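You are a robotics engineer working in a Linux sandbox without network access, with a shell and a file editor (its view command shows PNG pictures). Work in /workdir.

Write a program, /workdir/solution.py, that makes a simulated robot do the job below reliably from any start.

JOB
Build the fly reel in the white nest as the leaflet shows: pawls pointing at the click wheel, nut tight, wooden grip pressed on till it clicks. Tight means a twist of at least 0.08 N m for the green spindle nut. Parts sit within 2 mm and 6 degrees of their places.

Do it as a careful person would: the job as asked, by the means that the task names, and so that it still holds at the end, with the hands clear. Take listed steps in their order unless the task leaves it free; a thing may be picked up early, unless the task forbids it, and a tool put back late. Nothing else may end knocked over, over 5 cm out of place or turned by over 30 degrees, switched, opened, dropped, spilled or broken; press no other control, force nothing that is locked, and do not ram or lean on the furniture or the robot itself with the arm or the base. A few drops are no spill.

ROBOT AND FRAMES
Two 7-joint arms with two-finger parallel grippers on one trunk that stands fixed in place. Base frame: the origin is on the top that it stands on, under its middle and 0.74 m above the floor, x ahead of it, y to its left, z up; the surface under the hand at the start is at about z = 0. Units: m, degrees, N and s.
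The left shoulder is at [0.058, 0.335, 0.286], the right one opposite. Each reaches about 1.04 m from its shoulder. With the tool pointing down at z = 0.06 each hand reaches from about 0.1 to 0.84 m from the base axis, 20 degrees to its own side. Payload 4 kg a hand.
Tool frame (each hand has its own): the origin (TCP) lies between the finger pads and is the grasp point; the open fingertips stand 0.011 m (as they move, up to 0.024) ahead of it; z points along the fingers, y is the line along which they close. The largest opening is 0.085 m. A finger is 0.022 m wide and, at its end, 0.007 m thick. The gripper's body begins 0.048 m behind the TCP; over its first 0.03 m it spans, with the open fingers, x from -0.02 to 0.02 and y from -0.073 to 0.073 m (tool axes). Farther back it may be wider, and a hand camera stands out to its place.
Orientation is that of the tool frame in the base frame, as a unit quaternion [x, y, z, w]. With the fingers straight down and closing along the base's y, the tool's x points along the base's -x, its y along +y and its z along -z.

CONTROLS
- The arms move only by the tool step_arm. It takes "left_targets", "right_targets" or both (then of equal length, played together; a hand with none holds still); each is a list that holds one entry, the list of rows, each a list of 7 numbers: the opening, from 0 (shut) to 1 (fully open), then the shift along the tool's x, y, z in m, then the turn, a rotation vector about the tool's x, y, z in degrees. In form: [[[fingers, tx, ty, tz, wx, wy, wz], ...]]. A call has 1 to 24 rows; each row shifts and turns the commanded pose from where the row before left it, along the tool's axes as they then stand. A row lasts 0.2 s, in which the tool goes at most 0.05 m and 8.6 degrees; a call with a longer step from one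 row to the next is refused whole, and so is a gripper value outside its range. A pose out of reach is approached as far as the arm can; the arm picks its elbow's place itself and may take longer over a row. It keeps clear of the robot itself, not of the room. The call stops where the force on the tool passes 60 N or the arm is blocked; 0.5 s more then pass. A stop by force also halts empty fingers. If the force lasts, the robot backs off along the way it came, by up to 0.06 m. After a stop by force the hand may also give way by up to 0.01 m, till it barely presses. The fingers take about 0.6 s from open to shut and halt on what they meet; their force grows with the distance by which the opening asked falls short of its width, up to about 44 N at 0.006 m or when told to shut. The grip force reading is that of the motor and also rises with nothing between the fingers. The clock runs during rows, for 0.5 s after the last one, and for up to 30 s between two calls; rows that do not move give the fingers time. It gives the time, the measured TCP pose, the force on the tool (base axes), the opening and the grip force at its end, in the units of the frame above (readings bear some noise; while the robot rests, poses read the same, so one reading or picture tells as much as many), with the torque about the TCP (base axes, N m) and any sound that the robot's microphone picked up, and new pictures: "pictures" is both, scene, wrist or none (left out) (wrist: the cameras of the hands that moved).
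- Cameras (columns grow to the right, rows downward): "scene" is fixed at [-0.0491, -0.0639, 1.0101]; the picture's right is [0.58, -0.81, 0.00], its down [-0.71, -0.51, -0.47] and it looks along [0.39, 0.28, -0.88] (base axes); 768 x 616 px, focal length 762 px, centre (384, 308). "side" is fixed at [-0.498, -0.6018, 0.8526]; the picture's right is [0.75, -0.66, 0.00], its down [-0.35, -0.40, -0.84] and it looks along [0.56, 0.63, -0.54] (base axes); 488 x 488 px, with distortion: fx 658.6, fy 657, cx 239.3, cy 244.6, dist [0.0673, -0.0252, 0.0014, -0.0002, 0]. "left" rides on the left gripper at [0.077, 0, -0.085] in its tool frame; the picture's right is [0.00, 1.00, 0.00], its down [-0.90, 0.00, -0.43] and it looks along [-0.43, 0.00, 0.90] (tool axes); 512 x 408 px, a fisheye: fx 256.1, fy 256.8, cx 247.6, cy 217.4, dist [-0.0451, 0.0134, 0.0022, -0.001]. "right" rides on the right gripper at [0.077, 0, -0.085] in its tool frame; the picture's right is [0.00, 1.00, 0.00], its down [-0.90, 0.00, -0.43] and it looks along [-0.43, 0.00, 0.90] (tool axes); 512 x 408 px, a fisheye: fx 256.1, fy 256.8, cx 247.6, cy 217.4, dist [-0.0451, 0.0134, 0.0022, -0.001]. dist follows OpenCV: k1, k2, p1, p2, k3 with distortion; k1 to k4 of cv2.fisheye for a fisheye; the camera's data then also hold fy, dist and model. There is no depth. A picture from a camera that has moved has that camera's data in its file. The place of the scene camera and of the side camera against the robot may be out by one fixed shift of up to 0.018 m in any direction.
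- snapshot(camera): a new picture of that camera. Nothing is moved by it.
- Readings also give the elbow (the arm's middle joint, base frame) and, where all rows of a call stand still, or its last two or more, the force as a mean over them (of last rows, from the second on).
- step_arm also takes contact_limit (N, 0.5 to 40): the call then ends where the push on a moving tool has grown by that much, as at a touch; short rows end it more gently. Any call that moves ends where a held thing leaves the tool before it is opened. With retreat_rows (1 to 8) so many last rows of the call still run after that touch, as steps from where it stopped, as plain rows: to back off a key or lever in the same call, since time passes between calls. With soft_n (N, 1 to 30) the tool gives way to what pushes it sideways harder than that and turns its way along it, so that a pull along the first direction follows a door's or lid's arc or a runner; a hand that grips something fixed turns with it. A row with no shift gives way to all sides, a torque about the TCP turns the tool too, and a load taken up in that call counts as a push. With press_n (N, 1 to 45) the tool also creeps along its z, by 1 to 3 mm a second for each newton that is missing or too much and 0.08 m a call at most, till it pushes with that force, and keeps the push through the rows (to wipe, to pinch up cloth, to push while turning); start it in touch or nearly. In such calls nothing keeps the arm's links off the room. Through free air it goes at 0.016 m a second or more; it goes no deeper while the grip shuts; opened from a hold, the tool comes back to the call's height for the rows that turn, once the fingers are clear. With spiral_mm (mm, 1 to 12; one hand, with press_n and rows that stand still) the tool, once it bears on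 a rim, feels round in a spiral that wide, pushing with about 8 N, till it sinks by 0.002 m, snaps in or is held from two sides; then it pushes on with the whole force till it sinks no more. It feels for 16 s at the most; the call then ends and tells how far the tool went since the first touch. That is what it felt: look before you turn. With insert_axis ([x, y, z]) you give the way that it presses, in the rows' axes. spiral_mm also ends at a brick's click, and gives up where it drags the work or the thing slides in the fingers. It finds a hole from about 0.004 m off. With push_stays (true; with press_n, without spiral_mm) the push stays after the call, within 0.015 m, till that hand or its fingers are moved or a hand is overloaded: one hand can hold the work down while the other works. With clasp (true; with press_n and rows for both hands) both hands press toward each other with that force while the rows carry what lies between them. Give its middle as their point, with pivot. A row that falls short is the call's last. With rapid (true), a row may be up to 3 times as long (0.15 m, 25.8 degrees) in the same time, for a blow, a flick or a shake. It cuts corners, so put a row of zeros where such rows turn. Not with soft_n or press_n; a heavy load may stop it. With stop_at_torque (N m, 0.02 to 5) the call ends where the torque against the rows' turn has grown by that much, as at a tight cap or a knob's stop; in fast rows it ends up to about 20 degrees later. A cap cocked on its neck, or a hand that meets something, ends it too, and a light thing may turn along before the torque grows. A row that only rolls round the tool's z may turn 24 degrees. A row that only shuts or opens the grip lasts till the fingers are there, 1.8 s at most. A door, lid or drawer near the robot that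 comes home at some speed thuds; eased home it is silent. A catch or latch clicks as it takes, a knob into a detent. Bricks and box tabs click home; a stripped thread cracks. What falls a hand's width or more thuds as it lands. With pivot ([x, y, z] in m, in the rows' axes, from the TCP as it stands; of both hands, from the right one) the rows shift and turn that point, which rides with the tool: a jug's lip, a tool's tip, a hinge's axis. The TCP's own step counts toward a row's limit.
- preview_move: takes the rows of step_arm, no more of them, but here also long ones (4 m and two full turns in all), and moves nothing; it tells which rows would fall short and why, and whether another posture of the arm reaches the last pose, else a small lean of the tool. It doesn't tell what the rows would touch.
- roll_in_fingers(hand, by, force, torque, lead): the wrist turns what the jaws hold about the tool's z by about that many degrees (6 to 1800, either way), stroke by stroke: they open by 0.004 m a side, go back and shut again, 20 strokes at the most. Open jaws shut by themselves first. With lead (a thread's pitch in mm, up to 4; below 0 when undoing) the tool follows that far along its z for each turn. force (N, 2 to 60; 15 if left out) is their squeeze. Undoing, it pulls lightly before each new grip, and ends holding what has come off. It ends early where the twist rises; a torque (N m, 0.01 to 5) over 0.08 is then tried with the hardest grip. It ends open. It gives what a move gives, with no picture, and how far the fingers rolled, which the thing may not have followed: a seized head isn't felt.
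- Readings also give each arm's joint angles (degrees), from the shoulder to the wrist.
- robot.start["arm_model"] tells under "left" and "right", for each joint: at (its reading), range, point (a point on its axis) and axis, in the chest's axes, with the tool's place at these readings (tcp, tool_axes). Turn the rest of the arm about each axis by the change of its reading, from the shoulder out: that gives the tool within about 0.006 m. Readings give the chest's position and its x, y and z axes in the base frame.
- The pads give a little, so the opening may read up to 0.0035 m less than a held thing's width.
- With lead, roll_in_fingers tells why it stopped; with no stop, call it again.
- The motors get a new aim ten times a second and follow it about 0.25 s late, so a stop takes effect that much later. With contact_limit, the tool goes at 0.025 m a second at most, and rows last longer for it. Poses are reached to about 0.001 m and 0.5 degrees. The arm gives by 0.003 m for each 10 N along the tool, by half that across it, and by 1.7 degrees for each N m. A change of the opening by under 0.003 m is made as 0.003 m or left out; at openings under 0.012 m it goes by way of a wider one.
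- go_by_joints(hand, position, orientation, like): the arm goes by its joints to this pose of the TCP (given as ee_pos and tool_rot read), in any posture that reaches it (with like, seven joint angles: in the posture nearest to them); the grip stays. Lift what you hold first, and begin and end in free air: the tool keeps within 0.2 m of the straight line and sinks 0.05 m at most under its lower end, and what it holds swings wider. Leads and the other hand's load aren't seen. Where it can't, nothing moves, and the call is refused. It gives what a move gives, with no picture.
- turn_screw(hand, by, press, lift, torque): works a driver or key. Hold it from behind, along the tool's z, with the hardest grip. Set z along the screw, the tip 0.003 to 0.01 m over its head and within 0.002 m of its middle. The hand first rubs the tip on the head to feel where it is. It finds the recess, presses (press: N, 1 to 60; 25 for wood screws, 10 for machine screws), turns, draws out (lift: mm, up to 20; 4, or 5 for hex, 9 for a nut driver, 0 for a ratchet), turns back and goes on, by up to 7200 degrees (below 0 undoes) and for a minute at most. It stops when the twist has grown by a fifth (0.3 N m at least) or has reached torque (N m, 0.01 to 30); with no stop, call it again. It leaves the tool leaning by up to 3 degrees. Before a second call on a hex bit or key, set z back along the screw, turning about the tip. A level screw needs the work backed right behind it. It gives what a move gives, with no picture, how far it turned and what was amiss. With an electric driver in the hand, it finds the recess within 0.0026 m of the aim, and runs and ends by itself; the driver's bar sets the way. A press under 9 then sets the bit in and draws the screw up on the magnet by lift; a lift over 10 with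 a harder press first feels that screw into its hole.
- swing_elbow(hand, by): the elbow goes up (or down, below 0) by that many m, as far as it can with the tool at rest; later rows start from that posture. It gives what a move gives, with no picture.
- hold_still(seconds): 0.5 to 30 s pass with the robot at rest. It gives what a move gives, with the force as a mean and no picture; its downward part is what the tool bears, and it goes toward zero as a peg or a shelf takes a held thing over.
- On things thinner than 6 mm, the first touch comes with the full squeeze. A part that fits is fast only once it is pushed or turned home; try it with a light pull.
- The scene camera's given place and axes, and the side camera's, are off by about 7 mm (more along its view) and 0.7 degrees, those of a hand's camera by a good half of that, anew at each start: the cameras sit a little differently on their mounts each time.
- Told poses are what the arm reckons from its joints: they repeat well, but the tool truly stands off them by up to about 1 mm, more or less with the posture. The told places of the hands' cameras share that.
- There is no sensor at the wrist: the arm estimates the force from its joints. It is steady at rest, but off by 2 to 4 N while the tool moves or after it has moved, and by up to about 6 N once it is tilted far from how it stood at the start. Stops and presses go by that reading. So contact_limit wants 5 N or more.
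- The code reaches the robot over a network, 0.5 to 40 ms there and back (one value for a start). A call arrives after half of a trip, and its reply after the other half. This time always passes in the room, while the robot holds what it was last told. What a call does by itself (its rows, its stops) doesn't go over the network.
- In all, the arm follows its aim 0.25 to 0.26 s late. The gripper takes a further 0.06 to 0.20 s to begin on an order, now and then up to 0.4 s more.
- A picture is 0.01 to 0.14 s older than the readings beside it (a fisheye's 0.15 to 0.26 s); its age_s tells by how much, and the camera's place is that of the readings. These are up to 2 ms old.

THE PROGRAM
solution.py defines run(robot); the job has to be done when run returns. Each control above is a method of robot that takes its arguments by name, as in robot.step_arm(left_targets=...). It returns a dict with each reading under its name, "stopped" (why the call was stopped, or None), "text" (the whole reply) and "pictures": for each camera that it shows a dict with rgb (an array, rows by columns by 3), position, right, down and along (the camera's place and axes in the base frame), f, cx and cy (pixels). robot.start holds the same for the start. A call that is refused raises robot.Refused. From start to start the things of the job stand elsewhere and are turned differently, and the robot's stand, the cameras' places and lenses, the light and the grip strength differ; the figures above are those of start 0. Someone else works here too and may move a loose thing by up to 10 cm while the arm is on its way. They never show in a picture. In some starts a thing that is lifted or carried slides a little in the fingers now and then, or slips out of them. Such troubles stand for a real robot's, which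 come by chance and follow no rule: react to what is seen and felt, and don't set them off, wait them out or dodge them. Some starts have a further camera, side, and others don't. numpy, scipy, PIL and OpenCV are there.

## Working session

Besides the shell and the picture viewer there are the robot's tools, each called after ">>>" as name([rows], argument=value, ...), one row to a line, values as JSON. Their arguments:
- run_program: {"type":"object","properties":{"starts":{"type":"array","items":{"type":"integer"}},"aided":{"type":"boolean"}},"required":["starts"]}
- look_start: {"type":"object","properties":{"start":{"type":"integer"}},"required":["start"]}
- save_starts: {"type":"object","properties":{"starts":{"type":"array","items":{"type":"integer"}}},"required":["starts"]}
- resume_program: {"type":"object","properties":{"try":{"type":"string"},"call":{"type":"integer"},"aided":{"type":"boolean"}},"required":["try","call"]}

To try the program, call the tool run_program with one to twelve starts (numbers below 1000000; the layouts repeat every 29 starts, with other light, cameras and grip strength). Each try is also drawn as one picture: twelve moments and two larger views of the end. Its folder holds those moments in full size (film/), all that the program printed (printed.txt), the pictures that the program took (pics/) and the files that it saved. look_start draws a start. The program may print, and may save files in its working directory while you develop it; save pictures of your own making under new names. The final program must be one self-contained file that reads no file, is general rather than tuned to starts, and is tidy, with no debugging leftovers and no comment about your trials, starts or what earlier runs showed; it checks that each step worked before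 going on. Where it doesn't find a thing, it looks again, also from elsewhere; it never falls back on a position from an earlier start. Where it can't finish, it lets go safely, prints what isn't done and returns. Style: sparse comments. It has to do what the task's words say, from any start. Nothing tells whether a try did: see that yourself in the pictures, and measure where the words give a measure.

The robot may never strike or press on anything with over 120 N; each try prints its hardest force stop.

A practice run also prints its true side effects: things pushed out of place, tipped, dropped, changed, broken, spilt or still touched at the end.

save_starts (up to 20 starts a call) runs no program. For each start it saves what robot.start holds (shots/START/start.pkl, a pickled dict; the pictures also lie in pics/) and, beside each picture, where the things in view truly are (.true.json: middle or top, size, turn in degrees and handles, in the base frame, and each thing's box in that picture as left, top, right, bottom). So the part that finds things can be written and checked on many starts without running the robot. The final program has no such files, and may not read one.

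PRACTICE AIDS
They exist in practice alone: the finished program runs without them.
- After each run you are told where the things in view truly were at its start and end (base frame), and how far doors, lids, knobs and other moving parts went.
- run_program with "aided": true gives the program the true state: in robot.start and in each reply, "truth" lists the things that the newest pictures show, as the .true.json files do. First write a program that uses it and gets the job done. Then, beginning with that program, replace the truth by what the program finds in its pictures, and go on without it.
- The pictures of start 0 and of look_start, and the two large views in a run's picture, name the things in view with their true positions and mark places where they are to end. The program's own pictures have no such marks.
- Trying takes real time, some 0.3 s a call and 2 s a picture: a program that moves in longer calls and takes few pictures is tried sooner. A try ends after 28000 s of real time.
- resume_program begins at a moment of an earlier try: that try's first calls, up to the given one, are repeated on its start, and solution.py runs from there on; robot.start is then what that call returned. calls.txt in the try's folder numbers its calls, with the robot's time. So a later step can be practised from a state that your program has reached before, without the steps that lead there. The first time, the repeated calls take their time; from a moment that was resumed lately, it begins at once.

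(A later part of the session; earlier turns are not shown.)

>>> run_program(starts=[140,141,142,143,144,145,146,147,148,149,150,151], aided=true)

```text
start 140: the program ran to its end; ended at 865 s after 344 calls; force stops 0; side effects: none; picture: runs/088_start140/film.png
truly, at the start (base frame, m): fly reel frame middle [0.467, 0.229, 0.031], turned 8.0 degrees; bronze click wheel middle [0.244, 0.024, 0.004], turned 173.0 degrees; red pawl middle [0.116, 0.053, 0.004], turned -112.0 degrees; pawl spring middle [0.182, 0.116, 0.004], turned 165.0 degrees; small spool bearing middle [0.495, 0.329, 0.004], turned 115.0 degrees; red pawl middle [0.246, -0.194, 0.004], turned -159.0 degrees; pawl spring middle [0.312, -0.105, 0.004], turned -141.0 degrees; small spool bearing middle [0.199, -0.066, 0.004], turned 175.0 degrees; brass bearing spacer middle [0.278, 0.216, 0.007], turned 102.0 degrees; fly reel spool middle [0.406, -0.075, 0.02], turned 179.0 degrees; green spindle nut middle [0.346, 0.219, 0.007], turned -97.0 degrees; wooden grip middle [0.305, 0.021, 0.007], turned 160.0 degrees; knurled rotor nut middle [0.372, -0.245, 0.007], turned -97.0 degrees; winged drag nut middle [0.416, -0.301, 0.01], turned -97.0 degrees; rusty bearing middle [0.302, -0.237, 0.006], turned -97.0 degrees; bearing retainer middle [0.345, -0.303, 0.005], turned -97.0 degrees
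truly, at the end (base frame, m): fly reel frame middle [0.381, 0.101, 0.037], turned -96.0 degrees; bronze click wheel middle [0.373, 0.102, 0.015], turned 111.0 degrees; red pawl middle [0.371, 0.081, 0.014], turned -95.0 degrees; pawl spring middle [0.366, 0.072, 0.014], turned -97.0 degrees; small spool bearing middle [0.374, 0.102, 0.045], turned 78.0 degrees; red pawl middle [0.376, 0.123, 0.014], turned 84.0 degrees; pawl spring middle [0.38, 0.133, 0.014], turned 83.0 degrees; small spool bearing middle [0.373, 0.102, 0.023], turned -147.0 degrees; brass bearing spacer middle [0.373, 0.102, 0.034], turned 95.0 degrees; fly reel spool middle [0.373, 0.102, 0.041], turned -96.0 degrees; green spindle nut middle [0.373, 0.102, 0.066], turned -119.0 degrees; wooden grip middle [0.369, 0.064, 0.061], turned -157.0 degrees; yellow grease jar middle [0.219, 0.758, 0.021], turned -97.0 degrees; pink swab carton middle [0.21, 0.683, 0.031], turned -97.0 degrees; white oiler middle [0.202, 0.616, 0.04], turned -97.0 degrees; bearing tube middle [0.196, 0.562, 0.029], turned -97.0 degrees
The click wheel once more: it slipped out of the fingers.
The grip once more: it had to be moved first.
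The fly reel is built.
The verdict: 11 seen; frame z 0.037 tilt 0 odd: []

start 141: the program ran to its end; ended at 1125 s after 464 calls; force stops 0; side effects: none; picture: runs/088_start141/film.png
truly, at the start (base frame, m): fly reel frame middle [0.279, 0.595, 0.031], turned -95.0 degrees; bronze click wheel middle [0.135, 0.272, 0.004], turned 71.0 degrees; red pawl middle [0.111, 0.139, 0.004], turned 175.0 degrees; pawl spring middle [0.248, 0.055, 0.004], turned 159.0 degrees; small spool bearing middle [0.274, 0.423, 0.004], turned 156.0 degrees; red pawl middle [0.127, 0.101, 0.004], turned -142.0 degrees; pawl spring middle [0.015, 0.192, 0.004], turned -38.0 degrees; small spool bearing middle [0.378, 0.425, 0.004], turned 176.0 degrees; brass bearing spacer middle [0.167, 0.545, 0.007], turned -148.0 degrees; fly reel spool middle [0.365, 0.143, 0.02], turned -77.0 degrees; green spindle nut middle [0.188, 0.263, 0.007], turned 177.0 degrees; wooden grip middle [0.191, 0.459, 0.007], turned -66.0 degrees; knurled rotor nut middle [0.306, -0.007, 0.007], turned -90.0 degrees; winged drag nut middle [0.356, -0.058, 0.01], turned -90.0 degrees; bearing retainer middle [0.286, -0.067, 0.005], turned -90.0 degrees; rusty bearing middle [0.236, -0.007, 0.006], turned -90.0 degrees
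truly, at the end (base frame, m): fly reel frame middle [0.276, 0.338, 0.037], turned -90.0 degrees; bronze click wheel middle [0.268, 0.339, 0.015], turned 70.0 degrees; pawl spring middle [0.264, 0.307, 0.014], turned -90.0 degrees; small spool bearing middle [0.268, 0.339, 0.045], turned 95.0 degrees; pawl spring middle [0.272, 0.37, 0.014], turned 89.0 degrees; small spool bearing middle [0.268, 0.339, 0.023], turned 159.0 degrees; brass bearing spacer middle [0.268, 0.339, 0.034], turned 167.0 degrees; fly reel spool middle [0.268, 0.338, 0.041], turned -90.0 degrees; green spindle nut middle [0.268, 0.338, 0.066], turned 179.0 degrees; wooden grip middle [0.268, 0.3, 0.061], turned -90.0 degrees; care kit case middle [0.228, 0.853, 0.012], turned -90.0 degrees; white oiler middle [0.042, 0.829, 0.04], turned -90.0 degrees; bearing tube middle [0.042, 0.776, 0.029], turned -90.0 degrees; care kit leaflet middle [0.487, 0.896, 0.133], turned -90.0 degrees; pink swab carton middle [0.043, 0.897, 0.031], turned -90.0 degrees; purple disc box middle [0.042, 0.72, 0.022], turned -90.0 degrees
The click wheel once more: it had to be moved first.
The spring once more: it had to be moved first.
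The spring once more: it had to be moved first.
The bearing once more: it had to be moved first.
The bearing once more: it had to be moved first.
The spacer once more: it had to be moved first.
The grip once more: it had to be moved first.
The fly reel is built.
The verdict: 11 seen; frame z 0.037 tilt 0 odd: []

start 142: the program ran to its end; ended at 778 s after 306 calls; force stops 0; side effects: none; picture: runs/088_start142/film.png
truly, at the start (base frame, m): fly reel frame middle [0.404, 0.31, 0.031], turned 5.0 degrees; bronze click wheel middle [0.322, -0.056, 0.004], turned 122.0 degrees; red pawl middle [0.259, -0.127, 0.004], turned -153.0 degrees; pawl spring middle [0.181, 0.194, 0.004], turned -172.0 degrees; small spool bearing middle [0.283, 0.287, 0.004], turned 10.0 degrees; red pawl middle [0.313, -0.187, 0.004], turned -126.0 degrees; pawl spring middle [0.273, -0.075, 0.004], turned 174.0 degrees; small spool bearing middle [0.244, -0.007, 0.004], turned 119.0 degrees; brass bearing spacer middle [0.419, -0.034, 0.007], turned 131.0 degrees; fly reel spool middle [0.443, -0.123, 0.02], turned -83.0 degrees; green spindle nut middle [0.236, 0.15, 0.007], turned -44.0 degrees; wooden grip middle [0.264, 0.088, 0.007], turned -67.0 degrees; fly reel leaflet middle [0.614, 0.119, 0.133], turned -85.0 degrees; knurled rotor nut middle [0.409, -0.244, 0.007], turned -85.0 degrees; rusty bearing middle [0.339, -0.249, 0.006], turned -85.0 degrees; winged drag nut middle [0.462, -0.29, 0.01], turned -85.0 degrees
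truly, at the end (base frame, m): fly reel frame middle [0.349, 0.098, 0.037], turned -85.0 degrees; bronze click wheel middle [0.341, 0.097, 0.016], turned 142.0 degrees; red pawl middle [0.343, 0.077, 0.014], turned -87.0 degrees; pawl spring middle [0.342, 0.129, 0.014], turned 95.0 degrees; small spool bearing middle [0.341, 0.098, 0.045], turned 1.0 degrees; red pawl middle [0.339, 0.118, 0.014], turned 96.0 degrees; pawl spring middle [0.34, 0.066, 0.014], turned -86.0 degrees; brass bearing spacer middle [0.341, 0.098, 0.034], turned 153.0 degrees; fly reel spool middle [0.341, 0.097, 0.041], turned -87.0 degrees; green spindle nut middle [0.341, 0.097, 0.066], turned -50.0 degrees; wooden grip middle [0.343, 0.059, 0.062], turned -57.0 degrees; orange wax stick middle [0.125, 0.794, 0.028], turned -85.0 degrees; gear brush middle [0.057, 0.768, 0.045], turned -85.0 degrees; green cleaner flask middle [0.052, 0.824, 0.04], turned -85.0 degrees; yellow grease jar middle [0.062, 0.709, 0.021], turned -85.0 degrees; pink swab carton middle [0.068, 0.635, 0.031], turned -85.0 degrees
The grip once more: it lay elsewhere.
The grip once more: it had to be moved first.
The fly reel is built.
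The verdict: 11 seen; frame z 0.037 tilt 0 odd: []

start 143: the program ran to its end; ended at 964 s after 386 calls; force stops 0; side effects: none; picture: runs/088_start143/film.png
truly, at the start (base frame, m): fly reel frame middle [0.355, 0.239, 0.031], turned 65.0 degrees; bronze click wheel middle [0.249, -0.032, 0.004], turned -133.0 degrees; red pawl middle [0.19, -0.071, 0.004], turned 150.0 degrees; pawl spring middle [0.199, 0.156, 0.004], turned -150.0 degrees; small spool bearing middle [0.146, 0.326, 0.004], turned 32.0 degrees; red pawl middle [0.088, -0.14, 0.004], turned -140.0 degrees; pawl spring middle [0.161, -0.119, 0.004], turned 150.0 degrees; small spool bearing middle [0.118, -0.01, 0.004], turned 101.0 degrees; brass bearing spacer middle [0.096, 0.261, 0.007], turned -68.0 degrees; fly reel spool middle [0.357, -0.137, 0.02], turned -76.0 degrees; green spindle nut middle [0.237, 0.226, 0.007], turned -27.0 degrees; wooden grip middle [0.094, 0.14, 0.007], turned 120.0 degrees; fly reel leaflet middle [0.558, 0.067, 0.133], turned -89.0 degrees; knurled rotor nut middle [0.327, -0.253, 0.007], turned -90.0 degrees; rusty bearing middle [0.257, -0.253, 0.006], turned -90.0 degrees; winged drag nut middle [0.377, -0.303, 0.01], turned -90.0 degrees
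truly, at the end (base frame, m): fly reel frame middle [0.296, 0.093, 0.037], turned -90.0 degrees; bronze click wheel middle [0.288, 0.092, 0.015], turned -117.0 degrees; red pawl middle [0.287, 0.072, 0.014], turned -89.0 degrees; pawl spring middle [0.284, 0.062, 0.014], turned -89.0 degrees; small spool bearing middle [0.288, 0.093, 0.045], turned 4.0 degrees; red pawl middle [0.288, 0.114, 0.014], turned 91.0 degrees; pawl spring middle [0.291, 0.124, 0.014], turned 90.0 degrees; small spool bearing middle [0.287, 0.092, 0.023], turned 146.0 degrees; brass bearing spacer middle [0.287, 0.093, 0.034], turned -102.0 degrees; fly reel spool middle [0.288, 0.092, 0.041], turned -89.0 degrees; green spindle nut middle [0.288, 0.093, 0.066], turned -40.0 degrees; wooden grip middle [0.288, 0.054, 0.061], turned 90.0 degrees; orange wax stick middle [0.129, 0.804, 0.028], turned -90.0 degrees; gear brush middle [0.059, 0.785, 0.045], turned -90.0 degrees; green cleaner flask middle [0.059, 0.841, 0.04], turned -90.0 degrees; yellow grease jar middle [0.059, 0.726, 0.021], turned -90.0 degrees
The spacer once more: it lay elsewhere.
The spacer once more: it had to be moved first.
The bearing once more: it had to be moved first.
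The spool once more: it slipped out of the fingers.
The fly reel is built.
The verdict: 11 seen; frame z 0.037 tilt 0 odd: []

start 144: the program ran to its end; ended at 908 s after 364 calls; force stops 0; side effects: none; picture: runs/088_start144/film.png
truly, at the start (base frame, m): fly reel frame middle [0.291, 0.276, 0.031], turned 68.0 degrees; bronze click wheel middle [0.13, -0.027, 0.004], turned 19.0 degrees; red pawl middle [0.177, -0.04, 0.004], turned 42.0 degrees; pawl spring middle [0.074, 0.125, 0.004], turned 22.0 degrees; small spool bearing middle [0.164, 0.202, 0.004], turned 61.0 degrees; red pawl middle [0.163, -0.208, 0.004], turned -155.0 degrees; pawl spring middle [0.392, 0.011, 0.004], turned 122.0 degrees; small spool bearing middle [0.285, 0.013, 0.004], turned 166.0 degrees; brass bearing spacer middle [0.124, -0.124, 0.007], turned 67.0 degrees; fly reel spool middle [0.303, -0.139, 0.02], turned 73.0 degrees; green spindle nut middle [0.067, 0.046, 0.007], turned -88.0 degrees; wooden grip middle [0.167, 0.03, 0.007], turned -138.0 degrees; fly reel leaflet middle [0.515, 0.132, 0.133], turned -83.0 degrees; care kit leaflet middle [0.389, 0.681, 0.133], turned -83.0 degrees; knurled rotor nut middle [0.324, -0.239, 0.007], turned -83.0 degrees; rusty bearing middle [0.255, -0.247, 0.006], turned -83.0 degrees
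truly, at the end (base frame, m): fly reel frame middle [0.251, 0.101, 0.037], turned -83.0 degrees; bronze click wheel middle [0.242, 0.099, 0.015], turned 86.0 degrees; red pawl middle [0.24, 0.12, 0.014], turned 96.0 degrees; pawl spring middle [0.243, 0.068, 0.014], turned -83.0 degrees; small spool bearing middle [0.243, 0.1, 0.045], turned 38.0 degrees; red pawl middle [0.245, 0.079, 0.014], turned -83.0 degrees; pawl spring middle [0.243, 0.131, 0.014], turned 97.0 degrees; small spool bearing middle [0.243, 0.099, 0.023], turned 173.0 degrees; brass bearing spacer middle [0.243, 0.099, 0.034], turned 104.0 degrees; fly reel spool middle [0.243, 0.099, 0.041], turned -83.0 degrees; green spindle nut middle [0.243, 0.1, 0.066], turned -114.0 degrees; wooden grip middle [0.247, 0.061, 0.061], turned 155.0 degrees; care kit leaflet middle [0.389, 0.681, 0.133], turned -83.0 degrees; orange wax stick middle [0.0, 0.787, 0.028], turned -83.0 degrees; scrap tray middle [0.226, -0.556, 0.011], turned -83.0 degrees; care kit case middle [0.138, 0.605, 0.012], turned -83.0 degrees
The pawl once more: it slid in the fingers.
The spring once more: it had to be moved first.
The spool once more: it lay elsewhere.
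The nut once more: it had to be moved first.
The grip once more: it had to be moved first.
The fly reel is built.
The verdict: 11 seen; frame z 0.037 tilt 0 odd: []

start 145: the program ran to its end; ended at 1368 s after 581 calls; force stops 0; side effects: none; picture: runs/088_start145/film.png
truly, at the start (base frame, m): fly reel frame middle [0.329, 0.415, 0.031], turned -99.0 degrees; bronze click wheel middle [0.344, 0.135, 0.004], turned 94.0 degrees; red pawl middle [0.257, 0.149, 0.004], turned -44.0 degrees; pawl spring middle [0.421, 0.249, 0.004], turned 34.0 degrees; small spool bearing middle [0.218, 0.479, 0.004], turned 149.0 degrees; red pawl middle [0.152, -0.003, 0.004], turned 71.0 degrees; pawl spring middle [0.051, 0.146, 0.004], turned -67.0 degrees; small spool bearing middle [0.162, 0.37, 0.004], turned -4.0 degrees; brass bearing spacer middle [0.399, 0.149, 0.007], turned -148.0 degrees; fly reel spool middle [0.403, 0.02, 0.02], turned 77.0 degrees; green spindle nut middle [0.186, 0.21, 0.007], turned -108.0 degrees; wooden grip middle [0.119, 0.198, 0.007], turned 143.0 degrees; knurled rotor nut middle [0.372, -0.081, 0.007], turned -84.0 degrees; rusty bearing middle [0.303, -0.088, 0.006], turned -84.0 degrees; winged drag nut middle [0.427, -0.125, 0.01], turned -84.0 degrees; bearing retainer middle [0.359, -0.142, 0.005], turned -84.0 degrees
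truly, at the end (base frame, m): fly reel frame middle [0.272, 0.293, 0.044], turned -114.0 degrees; bronze click wheel middle [0.266, 0.299, 0.023], turned 70.0 degrees; red pawl middle [0.274, 0.318, 0.025], turned 64.0 degrees; pawl spring middle [0.281, 0.326, 0.026], turned 67.0 degrees; small spool bearing middle [0.264, 0.295, 0.052], turned 90.0 degrees; pawl spring middle [0.25, 0.272, 0.017], turned -114.0 degrees; small spool bearing middle [0.266, 0.298, 0.03], turned -54.0 degrees; brass bearing spacer middle [0.264, 0.296, 0.041], turned -157.0 degrees; fly reel spool middle [0.264, 0.295, 0.048], turned -98.0 degrees; green spindle nut middle [0.262, 0.292, 0.077], turned -100.0 degrees; wooden grip middle [0.119, 0.198, 0.007], turned 143.0 degrees; care kit leaflet middle [0.448, 0.838, 0.133], turned -84.0 degrees; care kit case middle [0.196, 0.766, 0.012], turned -84.0 degrees; pink swab carton middle [0.007, 0.789, 0.031], turned -84.0 degrees; orange wax stick middle [0.061, 0.949, 0.028], turned -84.0 degrees; white oiler middle [0.015, 0.721, 0.04], turned -84.0 degrees
The spring once more: it was not where it had been seen.
The bearing once more: it had to be moved first.
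The bearing once more: it slid in the fingers.
The bearing once more: it had to be moved first.
The nut once more: it fell off the spindle.
The nut once more: it was not where it had been seen.
The nut once more: it was not where it had been seen.
The nut once more: the fingers met something.
The nut once more: it lay elsewhere.
The nut once more: it lay elsewhere.
The nut once more: the fingers met something.
The nut once more: it was not where it had been seen.
The nut once more: it lay elsewhere.
The nut once more: it lay elsewhere.
The nut once more: it lay elsewhere.
The nut once more: it lay elsewhere.
The nut once more: it could not be gripped.
The nut once more: it lay elsewhere.
The nut once more: it lay elsewhere.
The nut once more: it was not where it had been seen.
Not done: the nut could not be fitted. Still to fit: nut, grip
The verdict: 11 seen; frame z 0.044 tilt 9 odd: [('bronze click wheel', np.float64(8.3), 0, 9), ('red pawl', np.float64(11.3), 2.0, 9), ('pawl spring', np.float64(12.3), 1.0, 9), ('small spool bearing', np.float64(7.1), 0, 9), ('red pawl', np.float64(5.2), 6.0, 9), ('pawl spring', np.float64(4.3), 0.0, 9), ('small spool bearing', np.float64(7.3), 0, 9), ('brass bearing spacer', np.float64(7.0), 0, 9), ('fly reel spool', np.float64(7.1), 16.0, 9), ('green spindle nut', np.float64(12.1), 0, 9), ('wooden grip', np.float64(154.6), 0, 86)]

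start 146: the program ran to its end; ended at 836 s after 351 calls; force stops 0; side effects: none; picture: runs/088_start146/film.png
truly, at the start (base frame, m): fly reel frame middle [0.269, 0.369, 0.031], turned 71.0 degrees; bronze click wheel middle [0.222, 0.174, 0.004], turned -87.0 degrees; red pawl middle [0.32, -0.036, 0.004], turned -95.0 degrees; pawl spring middle [0.206, 0.108, 0.004], turned -128.0 degrees; small spool bearing middle [0.161, 0.282, 0.004], turned -158.0 degrees; red pawl middle [0.289, -0.09, 0.004], turned 51.0 degrees; pawl spring middle [0.093, -0.018, 0.004], turned -69.0 degrees; small spool bearing middle [0.386, 0.307, 0.004], turned 20.0 degrees; brass bearing spacer middle [0.074, 0.068, 0.007], turned -4.0 degrees; fly reel spool middle [0.412, -0.021, 0.02], turned -14.0 degrees; green spindle nut middle [0.166, 0.179, 0.007], turned -112.0 degrees; wooden grip middle [0.261, 0.031, 0.007], turned -175.0 degrees; knurled rotor nut middle [0.358, -0.185, 0.007], turned -94.0 degrees; winged drag nut middle [0.404, -0.238, 0.01], turned -94.0 degrees; fly reel leaflet middle [0.613, 0.218, 0.133], turned -92.0 degrees; rusty bearing middle [0.288, -0.181, 0.006], turned -94.0 degrees
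truly, at the end (base frame, m): fly reel frame middle [0.348, 0.162, 0.037], turned -94.0 degrees; bronze click wheel middle [0.34, 0.163, 0.015], turned -90.0 degrees; red pawl middle [0.339, 0.142, 0.014], turned -94.0 degrees; pawl spring middle [0.334, 0.133, 0.014], turned -94.0 degrees; small spool bearing middle [0.34, 0.163, 0.045], turned 169.0 degrees; red pawl middle [0.341, 0.184, 0.014], turned 83.0 degrees; pawl spring middle [0.346, 0.194, 0.014], turned 86.0 degrees; small spool bearing middle [0.34, 0.163, 0.023], turned -15.0 degrees; brass bearing spacer middle [0.34, 0.163, 0.034], turned 52.0 degrees; fly reel spool middle [0.34, 0.163, 0.041], turned -94.0 degrees; green spindle nut middle [0.34, 0.163, 0.066], turned -134.0 degrees; wooden grip middle [0.338, 0.125, 0.061], turned -169.0 degrees; white oiler middle [0.141, 0.665, 0.04], turned -94.0 degrees; care kit case middle [0.327, 0.679, 0.012], turned -94.0 degrees; purple disc box middle [0.134, 0.556, 0.022], turned -94.0 degrees; care kit leaflet middle [0.588, 0.707, 0.133], turned -94.0 degrees
The frame once more: it lay elsewhere.
The spring once more: the fingers did not get it.
The spring once more: it had to be moved first.
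The bearing once more: it had to be moved first.
The fly reel is built.
The verdict: 11 seen; frame z 0.037 tilt 0 odd: []

start 147: the program ran to its end; ended at 855 s after 334 calls; force stops 0; side effects: none; picture: runs/088_start147/film.png
truly, at the start (base frame, m): fly reel frame middle [0.31, 0.289, 0.031], turned 3.0 degrees; bronze click wheel middle [0.219, 0.065, 0.004], turned -128.0 degrees; red pawl middle [0.168, -0.001, 0.004], turned -35.0 degrees; pawl spring middle [0.219, 0.196, 0.004], turned -3.0 degrees; small spool bearing middle [0.269, -0.06, 0.004], turned 60.0 degrees; red pawl middle [0.19, -0.083, 0.004], turned -58.0 degrees; pawl spring middle [0.087, 0.042, 0.004], turned -175.0 degrees; small spool bearing middle [0.201, 0.142, 0.004], turned 52.0 degrees; brass bearing spacer middle [0.45, 0.272, 0.007], turned -21.0 degrees; fly reel spool middle [0.424, -0.068, 0.02], turned 67.0 degrees; green spindle nut middle [0.139, 0.084, 0.007], turned -92.0 degrees; wooden grip middle [0.266, 0.038, 0.007], turned -30.0 degrees; care kit leaflet middle [0.62, 0.618, 0.133], turned -95.0 degrees; fly reel leaflet middle [0.627, 0.055, 0.133], turned -95.0 degrees; care kit case middle [0.358, 0.598, 0.012], turned -95.0 degrees; knurled rotor nut middle [0.362, -0.266, 0.007], turned -95.0 degrees
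truly, at the end (base frame, m): fly reel frame middle [0.362, 0.081, 0.037], turned -95.0 degrees; bronze click wheel middle [0.354, 0.082, 0.015], turned -148.0 degrees; red pawl middle [0.356, 0.103, 0.014], turned 87.0 degrees; pawl spring middle [0.347, 0.052, 0.014], turned -95.0 degrees; small spool bearing middle [0.354, 0.082, 0.023], turned 84.0 degrees; red pawl middle [0.352, 0.061, 0.014], turned -96.0 degrees; pawl spring middle [0.361, 0.113, 0.014], turned 84.0 degrees; small spool bearing middle [0.354, 0.082, 0.045], turned 33.0 degrees; brass bearing spacer middle [0.354, 0.082, 0.034], turned -56.0 degrees; fly reel spool middle [0.354, 0.082, 0.041], turned -95.0 degrees; green spindle nut middle [0.354, 0.082, 0.066], turned -112.0 degrees; wooden grip middle [0.35, 0.043, 0.061], turned -52.0 degrees; green cleaner flask middle [0.196, 0.847, 0.04], turned -95.0 degrees; orange wax stick middle [0.262, 0.805, 0.028], turned -95.0 degrees; yellow grease jar middle [0.185, 0.733, 0.021], turned -95.0 degrees; pink swab carton middle [0.178, 0.658, 0.031], turned -95.0 degrees
The click wheel once more: it lay elsewhere.
The spring once more: it had to be moved first.
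The fly reel is built.
The verdict: 11 seen; frame z 0.037 tilt 0 odd: []

start 148: the program ran to its end; ended at 946 s after 369 calls; force stops 0; side effects: none; picture: runs/088_start148/film.png
truly, at the start (base frame, m): fly reel frame middle [0.181, 0.563, 0.031], turned 41.0 degrees; bronze click wheel middle [0.144, 0.227, 0.004], turned -19.0 degrees; red pawl middle [0.199, 0.253, 0.004], turned -175.0 degrees; pawl spring middle [0.191, 0.161, 0.004], turned 2.0 degrees; small spool bearing middle [0.193, 0.442, 0.004], turned 96.0 degrees; red pawl middle [0.266, 0.184, 0.004], turned 23.0 degrees; pawl spring middle [0.308, 0.067, 0.004], turned -15.0 degrees; small spool bearing middle [0.382, 0.496, 0.004], turned -10.0 degrees; brass bearing spacer middle [0.424, 0.375, 0.007], turned -150.0 degrees; fly reel spool middle [0.382, 0.2, 0.02], turned 13.0 degrees; green spindle nut middle [0.309, 0.476, 0.007], turned -96.0 degrees; wooden grip middle [0.162, 0.273, 0.007], turned 84.0 degrees; fly reel leaflet middle [0.575, 0.358, 0.133], turned -87.0 degrees; knurled rotor nut middle [0.358, 0.002, 0.007], turned -87.0 degrees; winged drag nut middle [0.411, -0.045, 0.01], turned -87.0 degrees; bearing retainer middle [0.341, -0.059, 0.005], turned -87.0 degrees
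truly, at the end (base frame, m): fly reel frame middle [0.31, 0.346, 0.037], turned -87.0 degrees; bronze click wheel middle [0.301, 0.345, 0.015], turned 2.0 degrees; red pawl middle [0.303, 0.325, 0.014], turned -87.0 degrees; pawl spring middle [0.299, 0.314, 0.014], turned -87.0 degrees; small spool bearing middle [0.301, 0.346, 0.045], turned 70.0 degrees; red pawl middle [0.3, 0.366, 0.014], turned 93.0 degrees; pawl spring middle [0.303, 0.377, 0.014], turned 93.0 degrees; small spool bearing middle [0.301, 0.346, 0.023], turned -23.0 degrees; brass bearing spacer middle [0.302, 0.346, 0.034], turned -147.0 degrees; fly reel spool middle [0.301, 0.345, 0.041], turned -89.0 degrees; green spindle nut middle [0.302, 0.345, 0.066], turned -131.0 degrees; wooden grip middle [0.302, 0.307, 0.061], turned 91.0 degrees; care kit case middle [0.231, 0.857, 0.012], turned -87.0 degrees; care kit leaflet middle [0.488, 0.915, 0.133], turned -87.0 degrees; yellow grease jar middle [0.041, 0.966, 0.021], turned -87.0 degrees; gear brush middle [0.038, 1.025, 0.045], turned -87.0 degrees
The click wheel once more: it had to be moved first.
The bearing once more: it had to be moved first.
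The fly reel is built.
The verdict: 11 seen; frame z 0.037 tilt 0 odd: [('wooden grip', np.float64(2.1), 0, 1)]

start 149: the program ran to its end; ended at 805 s after 317 calls; force stops 0; side effects: none; picture: runs/088_start149/film.png
truly, at the start (base frame, m): fly reel frame middle [0.395, 0.183, 0.031], turned 80.0 degrees; bronze click wheel middle [0.217, 0.014, 0.004], turned -87.0 degrees; red pawl middle [0.182, -0.021, 0.004], turned -22.0 degrees; pawl spring middle [0.196, 0.062, 0.004], turned -87.0 degrees; small spool bearing middle [0.178, 0.12, 0.004], turned 54.0 degrees; red pawl middle [0.071, 0.036, 0.004], turned -65.0 degrees; pawl spring middle [0.207, -0.084, 0.004], turned 21.0 degrees; small spool bearing middle [0.329, 0.299, 0.004], turned 53.0 degrees; brass bearing spacer middle [0.227, 0.235, 0.007], turned 46.0 degrees; fly reel spool middle [0.346, -0.113, 0.02], turned -139.0 degrees; green spindle nut middle [0.232, 0.154, 0.007], turned 69.0 degrees; wooden grip middle [0.146, 0.016, 0.007], turned -154.0 degrees; fly reel leaflet middle [0.594, 0.027, 0.133], turned -97.0 degrees; knurled rotor nut middle [0.321, -0.288, 0.007], turned -97.0 degrees; winged drag nut middle [0.365, -0.343, 0.01], turned -97.0 degrees; rusty bearing middle [0.252, -0.279, 0.006], turned -97.0 degrees
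truly, at the end (base frame, m): fly reel frame middle [0.33, 0.059, 0.037], turned -97.0 degrees; bronze click wheel middle [0.322, 0.06, 0.015], turned -63.0 degrees; red pawl middle [0.325, 0.081, 0.014], turned 83.0 degrees; pawl spring middle [0.315, 0.03, 0.014], turned -97.0 degrees; small spool bearing middle [0.322, 0.061, 0.023], turned 33.0 degrees; red pawl middle [0.319, 0.04, 0.014], turned -94.0 degrees; pawl spring middle [0.329, 0.091, 0.014], turned 83.0 degrees; small spool bearing middle [0.322, 0.06, 0.045], turned 47.0 degrees; brass bearing spacer middle [0.322, 0.06, 0.034], turned 40.0 degrees; fly reel spool middle [0.322, 0.06, 0.041], turned -97.0 degrees; green spindle nut middle [0.322, 0.06, 0.066], turned 72.0 degrees; wooden grip middle [0.318, 0.022, 0.061], turned 142.0 degrees; gear brush middle [0.177, 0.774, 0.045], turned -97.0 degrees; green cleaner flask middle [0.183, 0.83, 0.04], turned -97.0 degrees; orange wax stick middle [0.249, 0.785, 0.028], turned -97.0 degrees; surf reel spool middle [0.276, -0.584, 0.025], turned -97.0 degrees
The click wheel once more: it lay elsewhere.
The pawl once more: it had to be moved first.
The grip once more: it had to be moved first.
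The fly reel is built.
The verdict: 11 seen; frame z 0.037 tilt 0 odd: []

start 150: the program ran to its end; ended at 803 s after 337 calls; force stops 0; side effects: none; picture: runs/088_start150/film.png
truly, at the start (base frame, m): fly reel frame middle [0.237, 0.342, 0.031], turned 34.0 degrees; bronze click wheel middle [0.222, -0.038, 0.004], turned -108.0 degrees; red pawl middle [0.373, -0.02, 0.004], turned 49.0 degrees; pawl spring middle [0.107, 0.094, 0.004], turned 84.0 degrees; small spool bearing middle [0.205, 0.223, 0.004], turned 109.0 degrees; red pawl middle [0.269, -0.113, 0.004], turned -103.0 degrees; pawl spring middle [0.109, 0.2, 0.004], turned 95.0 degrees; small spool bearing middle [0.041, 0.144, 0.004], turned -167.0 degrees; brass bearing spacer middle [0.199, 0.082, 0.007], turned -25.0 degrees; fly reel spool middle [0.362, -0.116, 0.02], turned -108.0 degrees; green spindle nut middle [0.267, 0.222, 0.007], turned -83.0 degrees; wooden grip middle [0.438, 0.104, 0.007], turned 25.0 degrees; care kit leaflet middle [0.48, 0.683, 0.133], turned -86.0 degrees; fly reel leaflet middle [0.579, 0.061, 0.133], turned -86.0 degrees; care kit case middle [0.225, 0.621, 0.012], turned -86.0 degrees; knurled rotor nut middle [0.368, -0.231, 0.007], turned -86.0 degrees
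truly, at the end (base frame, m): fly reel frame middle [0.313, 0.112, 0.037], turned -86.0 degrees; bronze click wheel middle [0.305, 0.111, 0.015], turned -89.0 degrees; red pawl middle [0.303, 0.132, 0.014], turned 94.0 degrees; pawl spring middle [0.307, 0.142, 0.014], turned 94.0 degrees; small spool bearing middle [0.305, 0.111, 0.023], turned 99.0 degrees; red pawl middle [0.306, 0.09, 0.014], turned -86.0 degrees; pawl spring middle [0.303, 0.08, 0.014], turned -86.0 degrees; small spool bearing middle [0.305, 0.111, 0.045], turned 171.0 degrees; brass bearing spacer middle [0.304, 0.111, 0.034], turned -36.0 degrees; fly reel spool middle [0.305, 0.111, 0.041], turned -85.0 degrees; green spindle nut middle [0.305, 0.111, 0.066], turned -100.0 degrees; wooden grip middle [0.308, 0.073, 0.061], turned -9.0 degrees; orange wax stick middle [0.096, 0.81, 0.028], turned -86.0 degrees; gear brush middle [0.028, 0.785, 0.045], turned -86.0 degrees; green cleaner flask middle [0.024, 0.841, 0.04], turned -86.0 degrees; care kit leaflet middle [0.48, 0.683, 0.133], turned -86.0 degrees
The grip once more: it had to be moved first.
The grip once more: it had to be moved first.
The fly reel is built.
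The verdict: 11 seen; frame z 0.037 tilt 0 odd: []

start 151: the program ran to its end; ended at 1022 s after 408 calls; force stops 0; side effects: none; picture: runs/088_start151/film.png
truly, at the start (base frame, m): fly reel frame middle [0.434, 0.241, 0.031], turned 169.0 degrees; bronze click wheel middle [0.238, 0.081, 0.004], turned -158.0 degrees; red pawl middle [0.176, -0.047, 0.004], turned 148.0 degrees; pawl spring middle [0.106, 0.184, 0.004], turned 42.0 degrees; small spool bearing middle [0.268, 0.235, 0.004], turned -120.0 degrees; red pawl middle [0.107, -0.155, 0.004], turned -14.0 degrees; pawl spring middle [0.324, -0.028, 0.004], turned 76.0 degrees; small spool bearing middle [0.155, 0.128, 0.004], turned 10.0 degrees; brass bearing spacer middle [0.458, -0.037, 0.007], turned 96.0 degrees; fly reel spool middle [0.344, -0.123, 0.02], turned -34.0 degrees; green spindle nut middle [0.126, 0.078, 0.007], turned -169.0 degrees; wooden grip middle [0.242, 0.158, 0.007], turned 13.0 degrees; fly reel leaflet middle [0.614, 0.054, 0.133], turned -94.0 degrees; knurled rotor nut middle [0.357, -0.274, 0.007], turned -94.0 degrees; rusty bearing middle [0.287, -0.269, 0.006], turned -94.0 degrees; winged drag nut middle [0.403, -0.327, 0.01], turned -94.0 degrees
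truly, at the end (base frame, m): fly reel frame middle [0.35, 0.073, 0.037], turned -94.0 degrees; bronze click wheel middle [0.342, 0.074, 0.015], turned -146.0 degrees; red pawl middle [0.343, 0.095, 0.014], turned 86.0 degrees; pawl spring middle [0.336, 0.044, 0.014], turned -93.0 degrees; small spool bearing middle [0.342, 0.074, 0.045], turned -142.0 degrees; red pawl middle [0.34, 0.053, 0.014], turned -94.0 degrees; pawl spring middle [0.348, 0.105, 0.014], turned 86.0 degrees; small spool bearing middle [0.342, 0.074, 0.023], turned -9.0 degrees; brass bearing spacer middle [0.342, 0.074, 0.034], turned 122.0 degrees; fly reel spool middle [0.342, 0.074, 0.041], turned -95.0 degrees; green spindle nut middle [0.342, 0.074, 0.066], turned -155.0 degrees; wooden grip middle [0.339, 0.036, 0.062], turned -37.0 degrees; pink swab carton middle [0.151, 0.646, 0.031], turned -94.0 degrees; white oiler middle [0.147, 0.578, 0.04], turned -94.0 degrees; surf reel spool middle [0.325, -0.572, 0.025], turned -94.0 degrees; scrap tray middle [0.2, -0.566, 0.011], turned -94.0 degrees
The left arm keeps its posture.
The frame once more: the hand did not get there.
The bearing once more: it lay elsewhere.
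The nut once more: it fell off the spindle.
The nut once more: it had to be moved first.
The nut once more: it lay elsewhere.
The fly reel is built.
The verdict: 11 seen; frame z 0.037 tilt 0 odd: []
```

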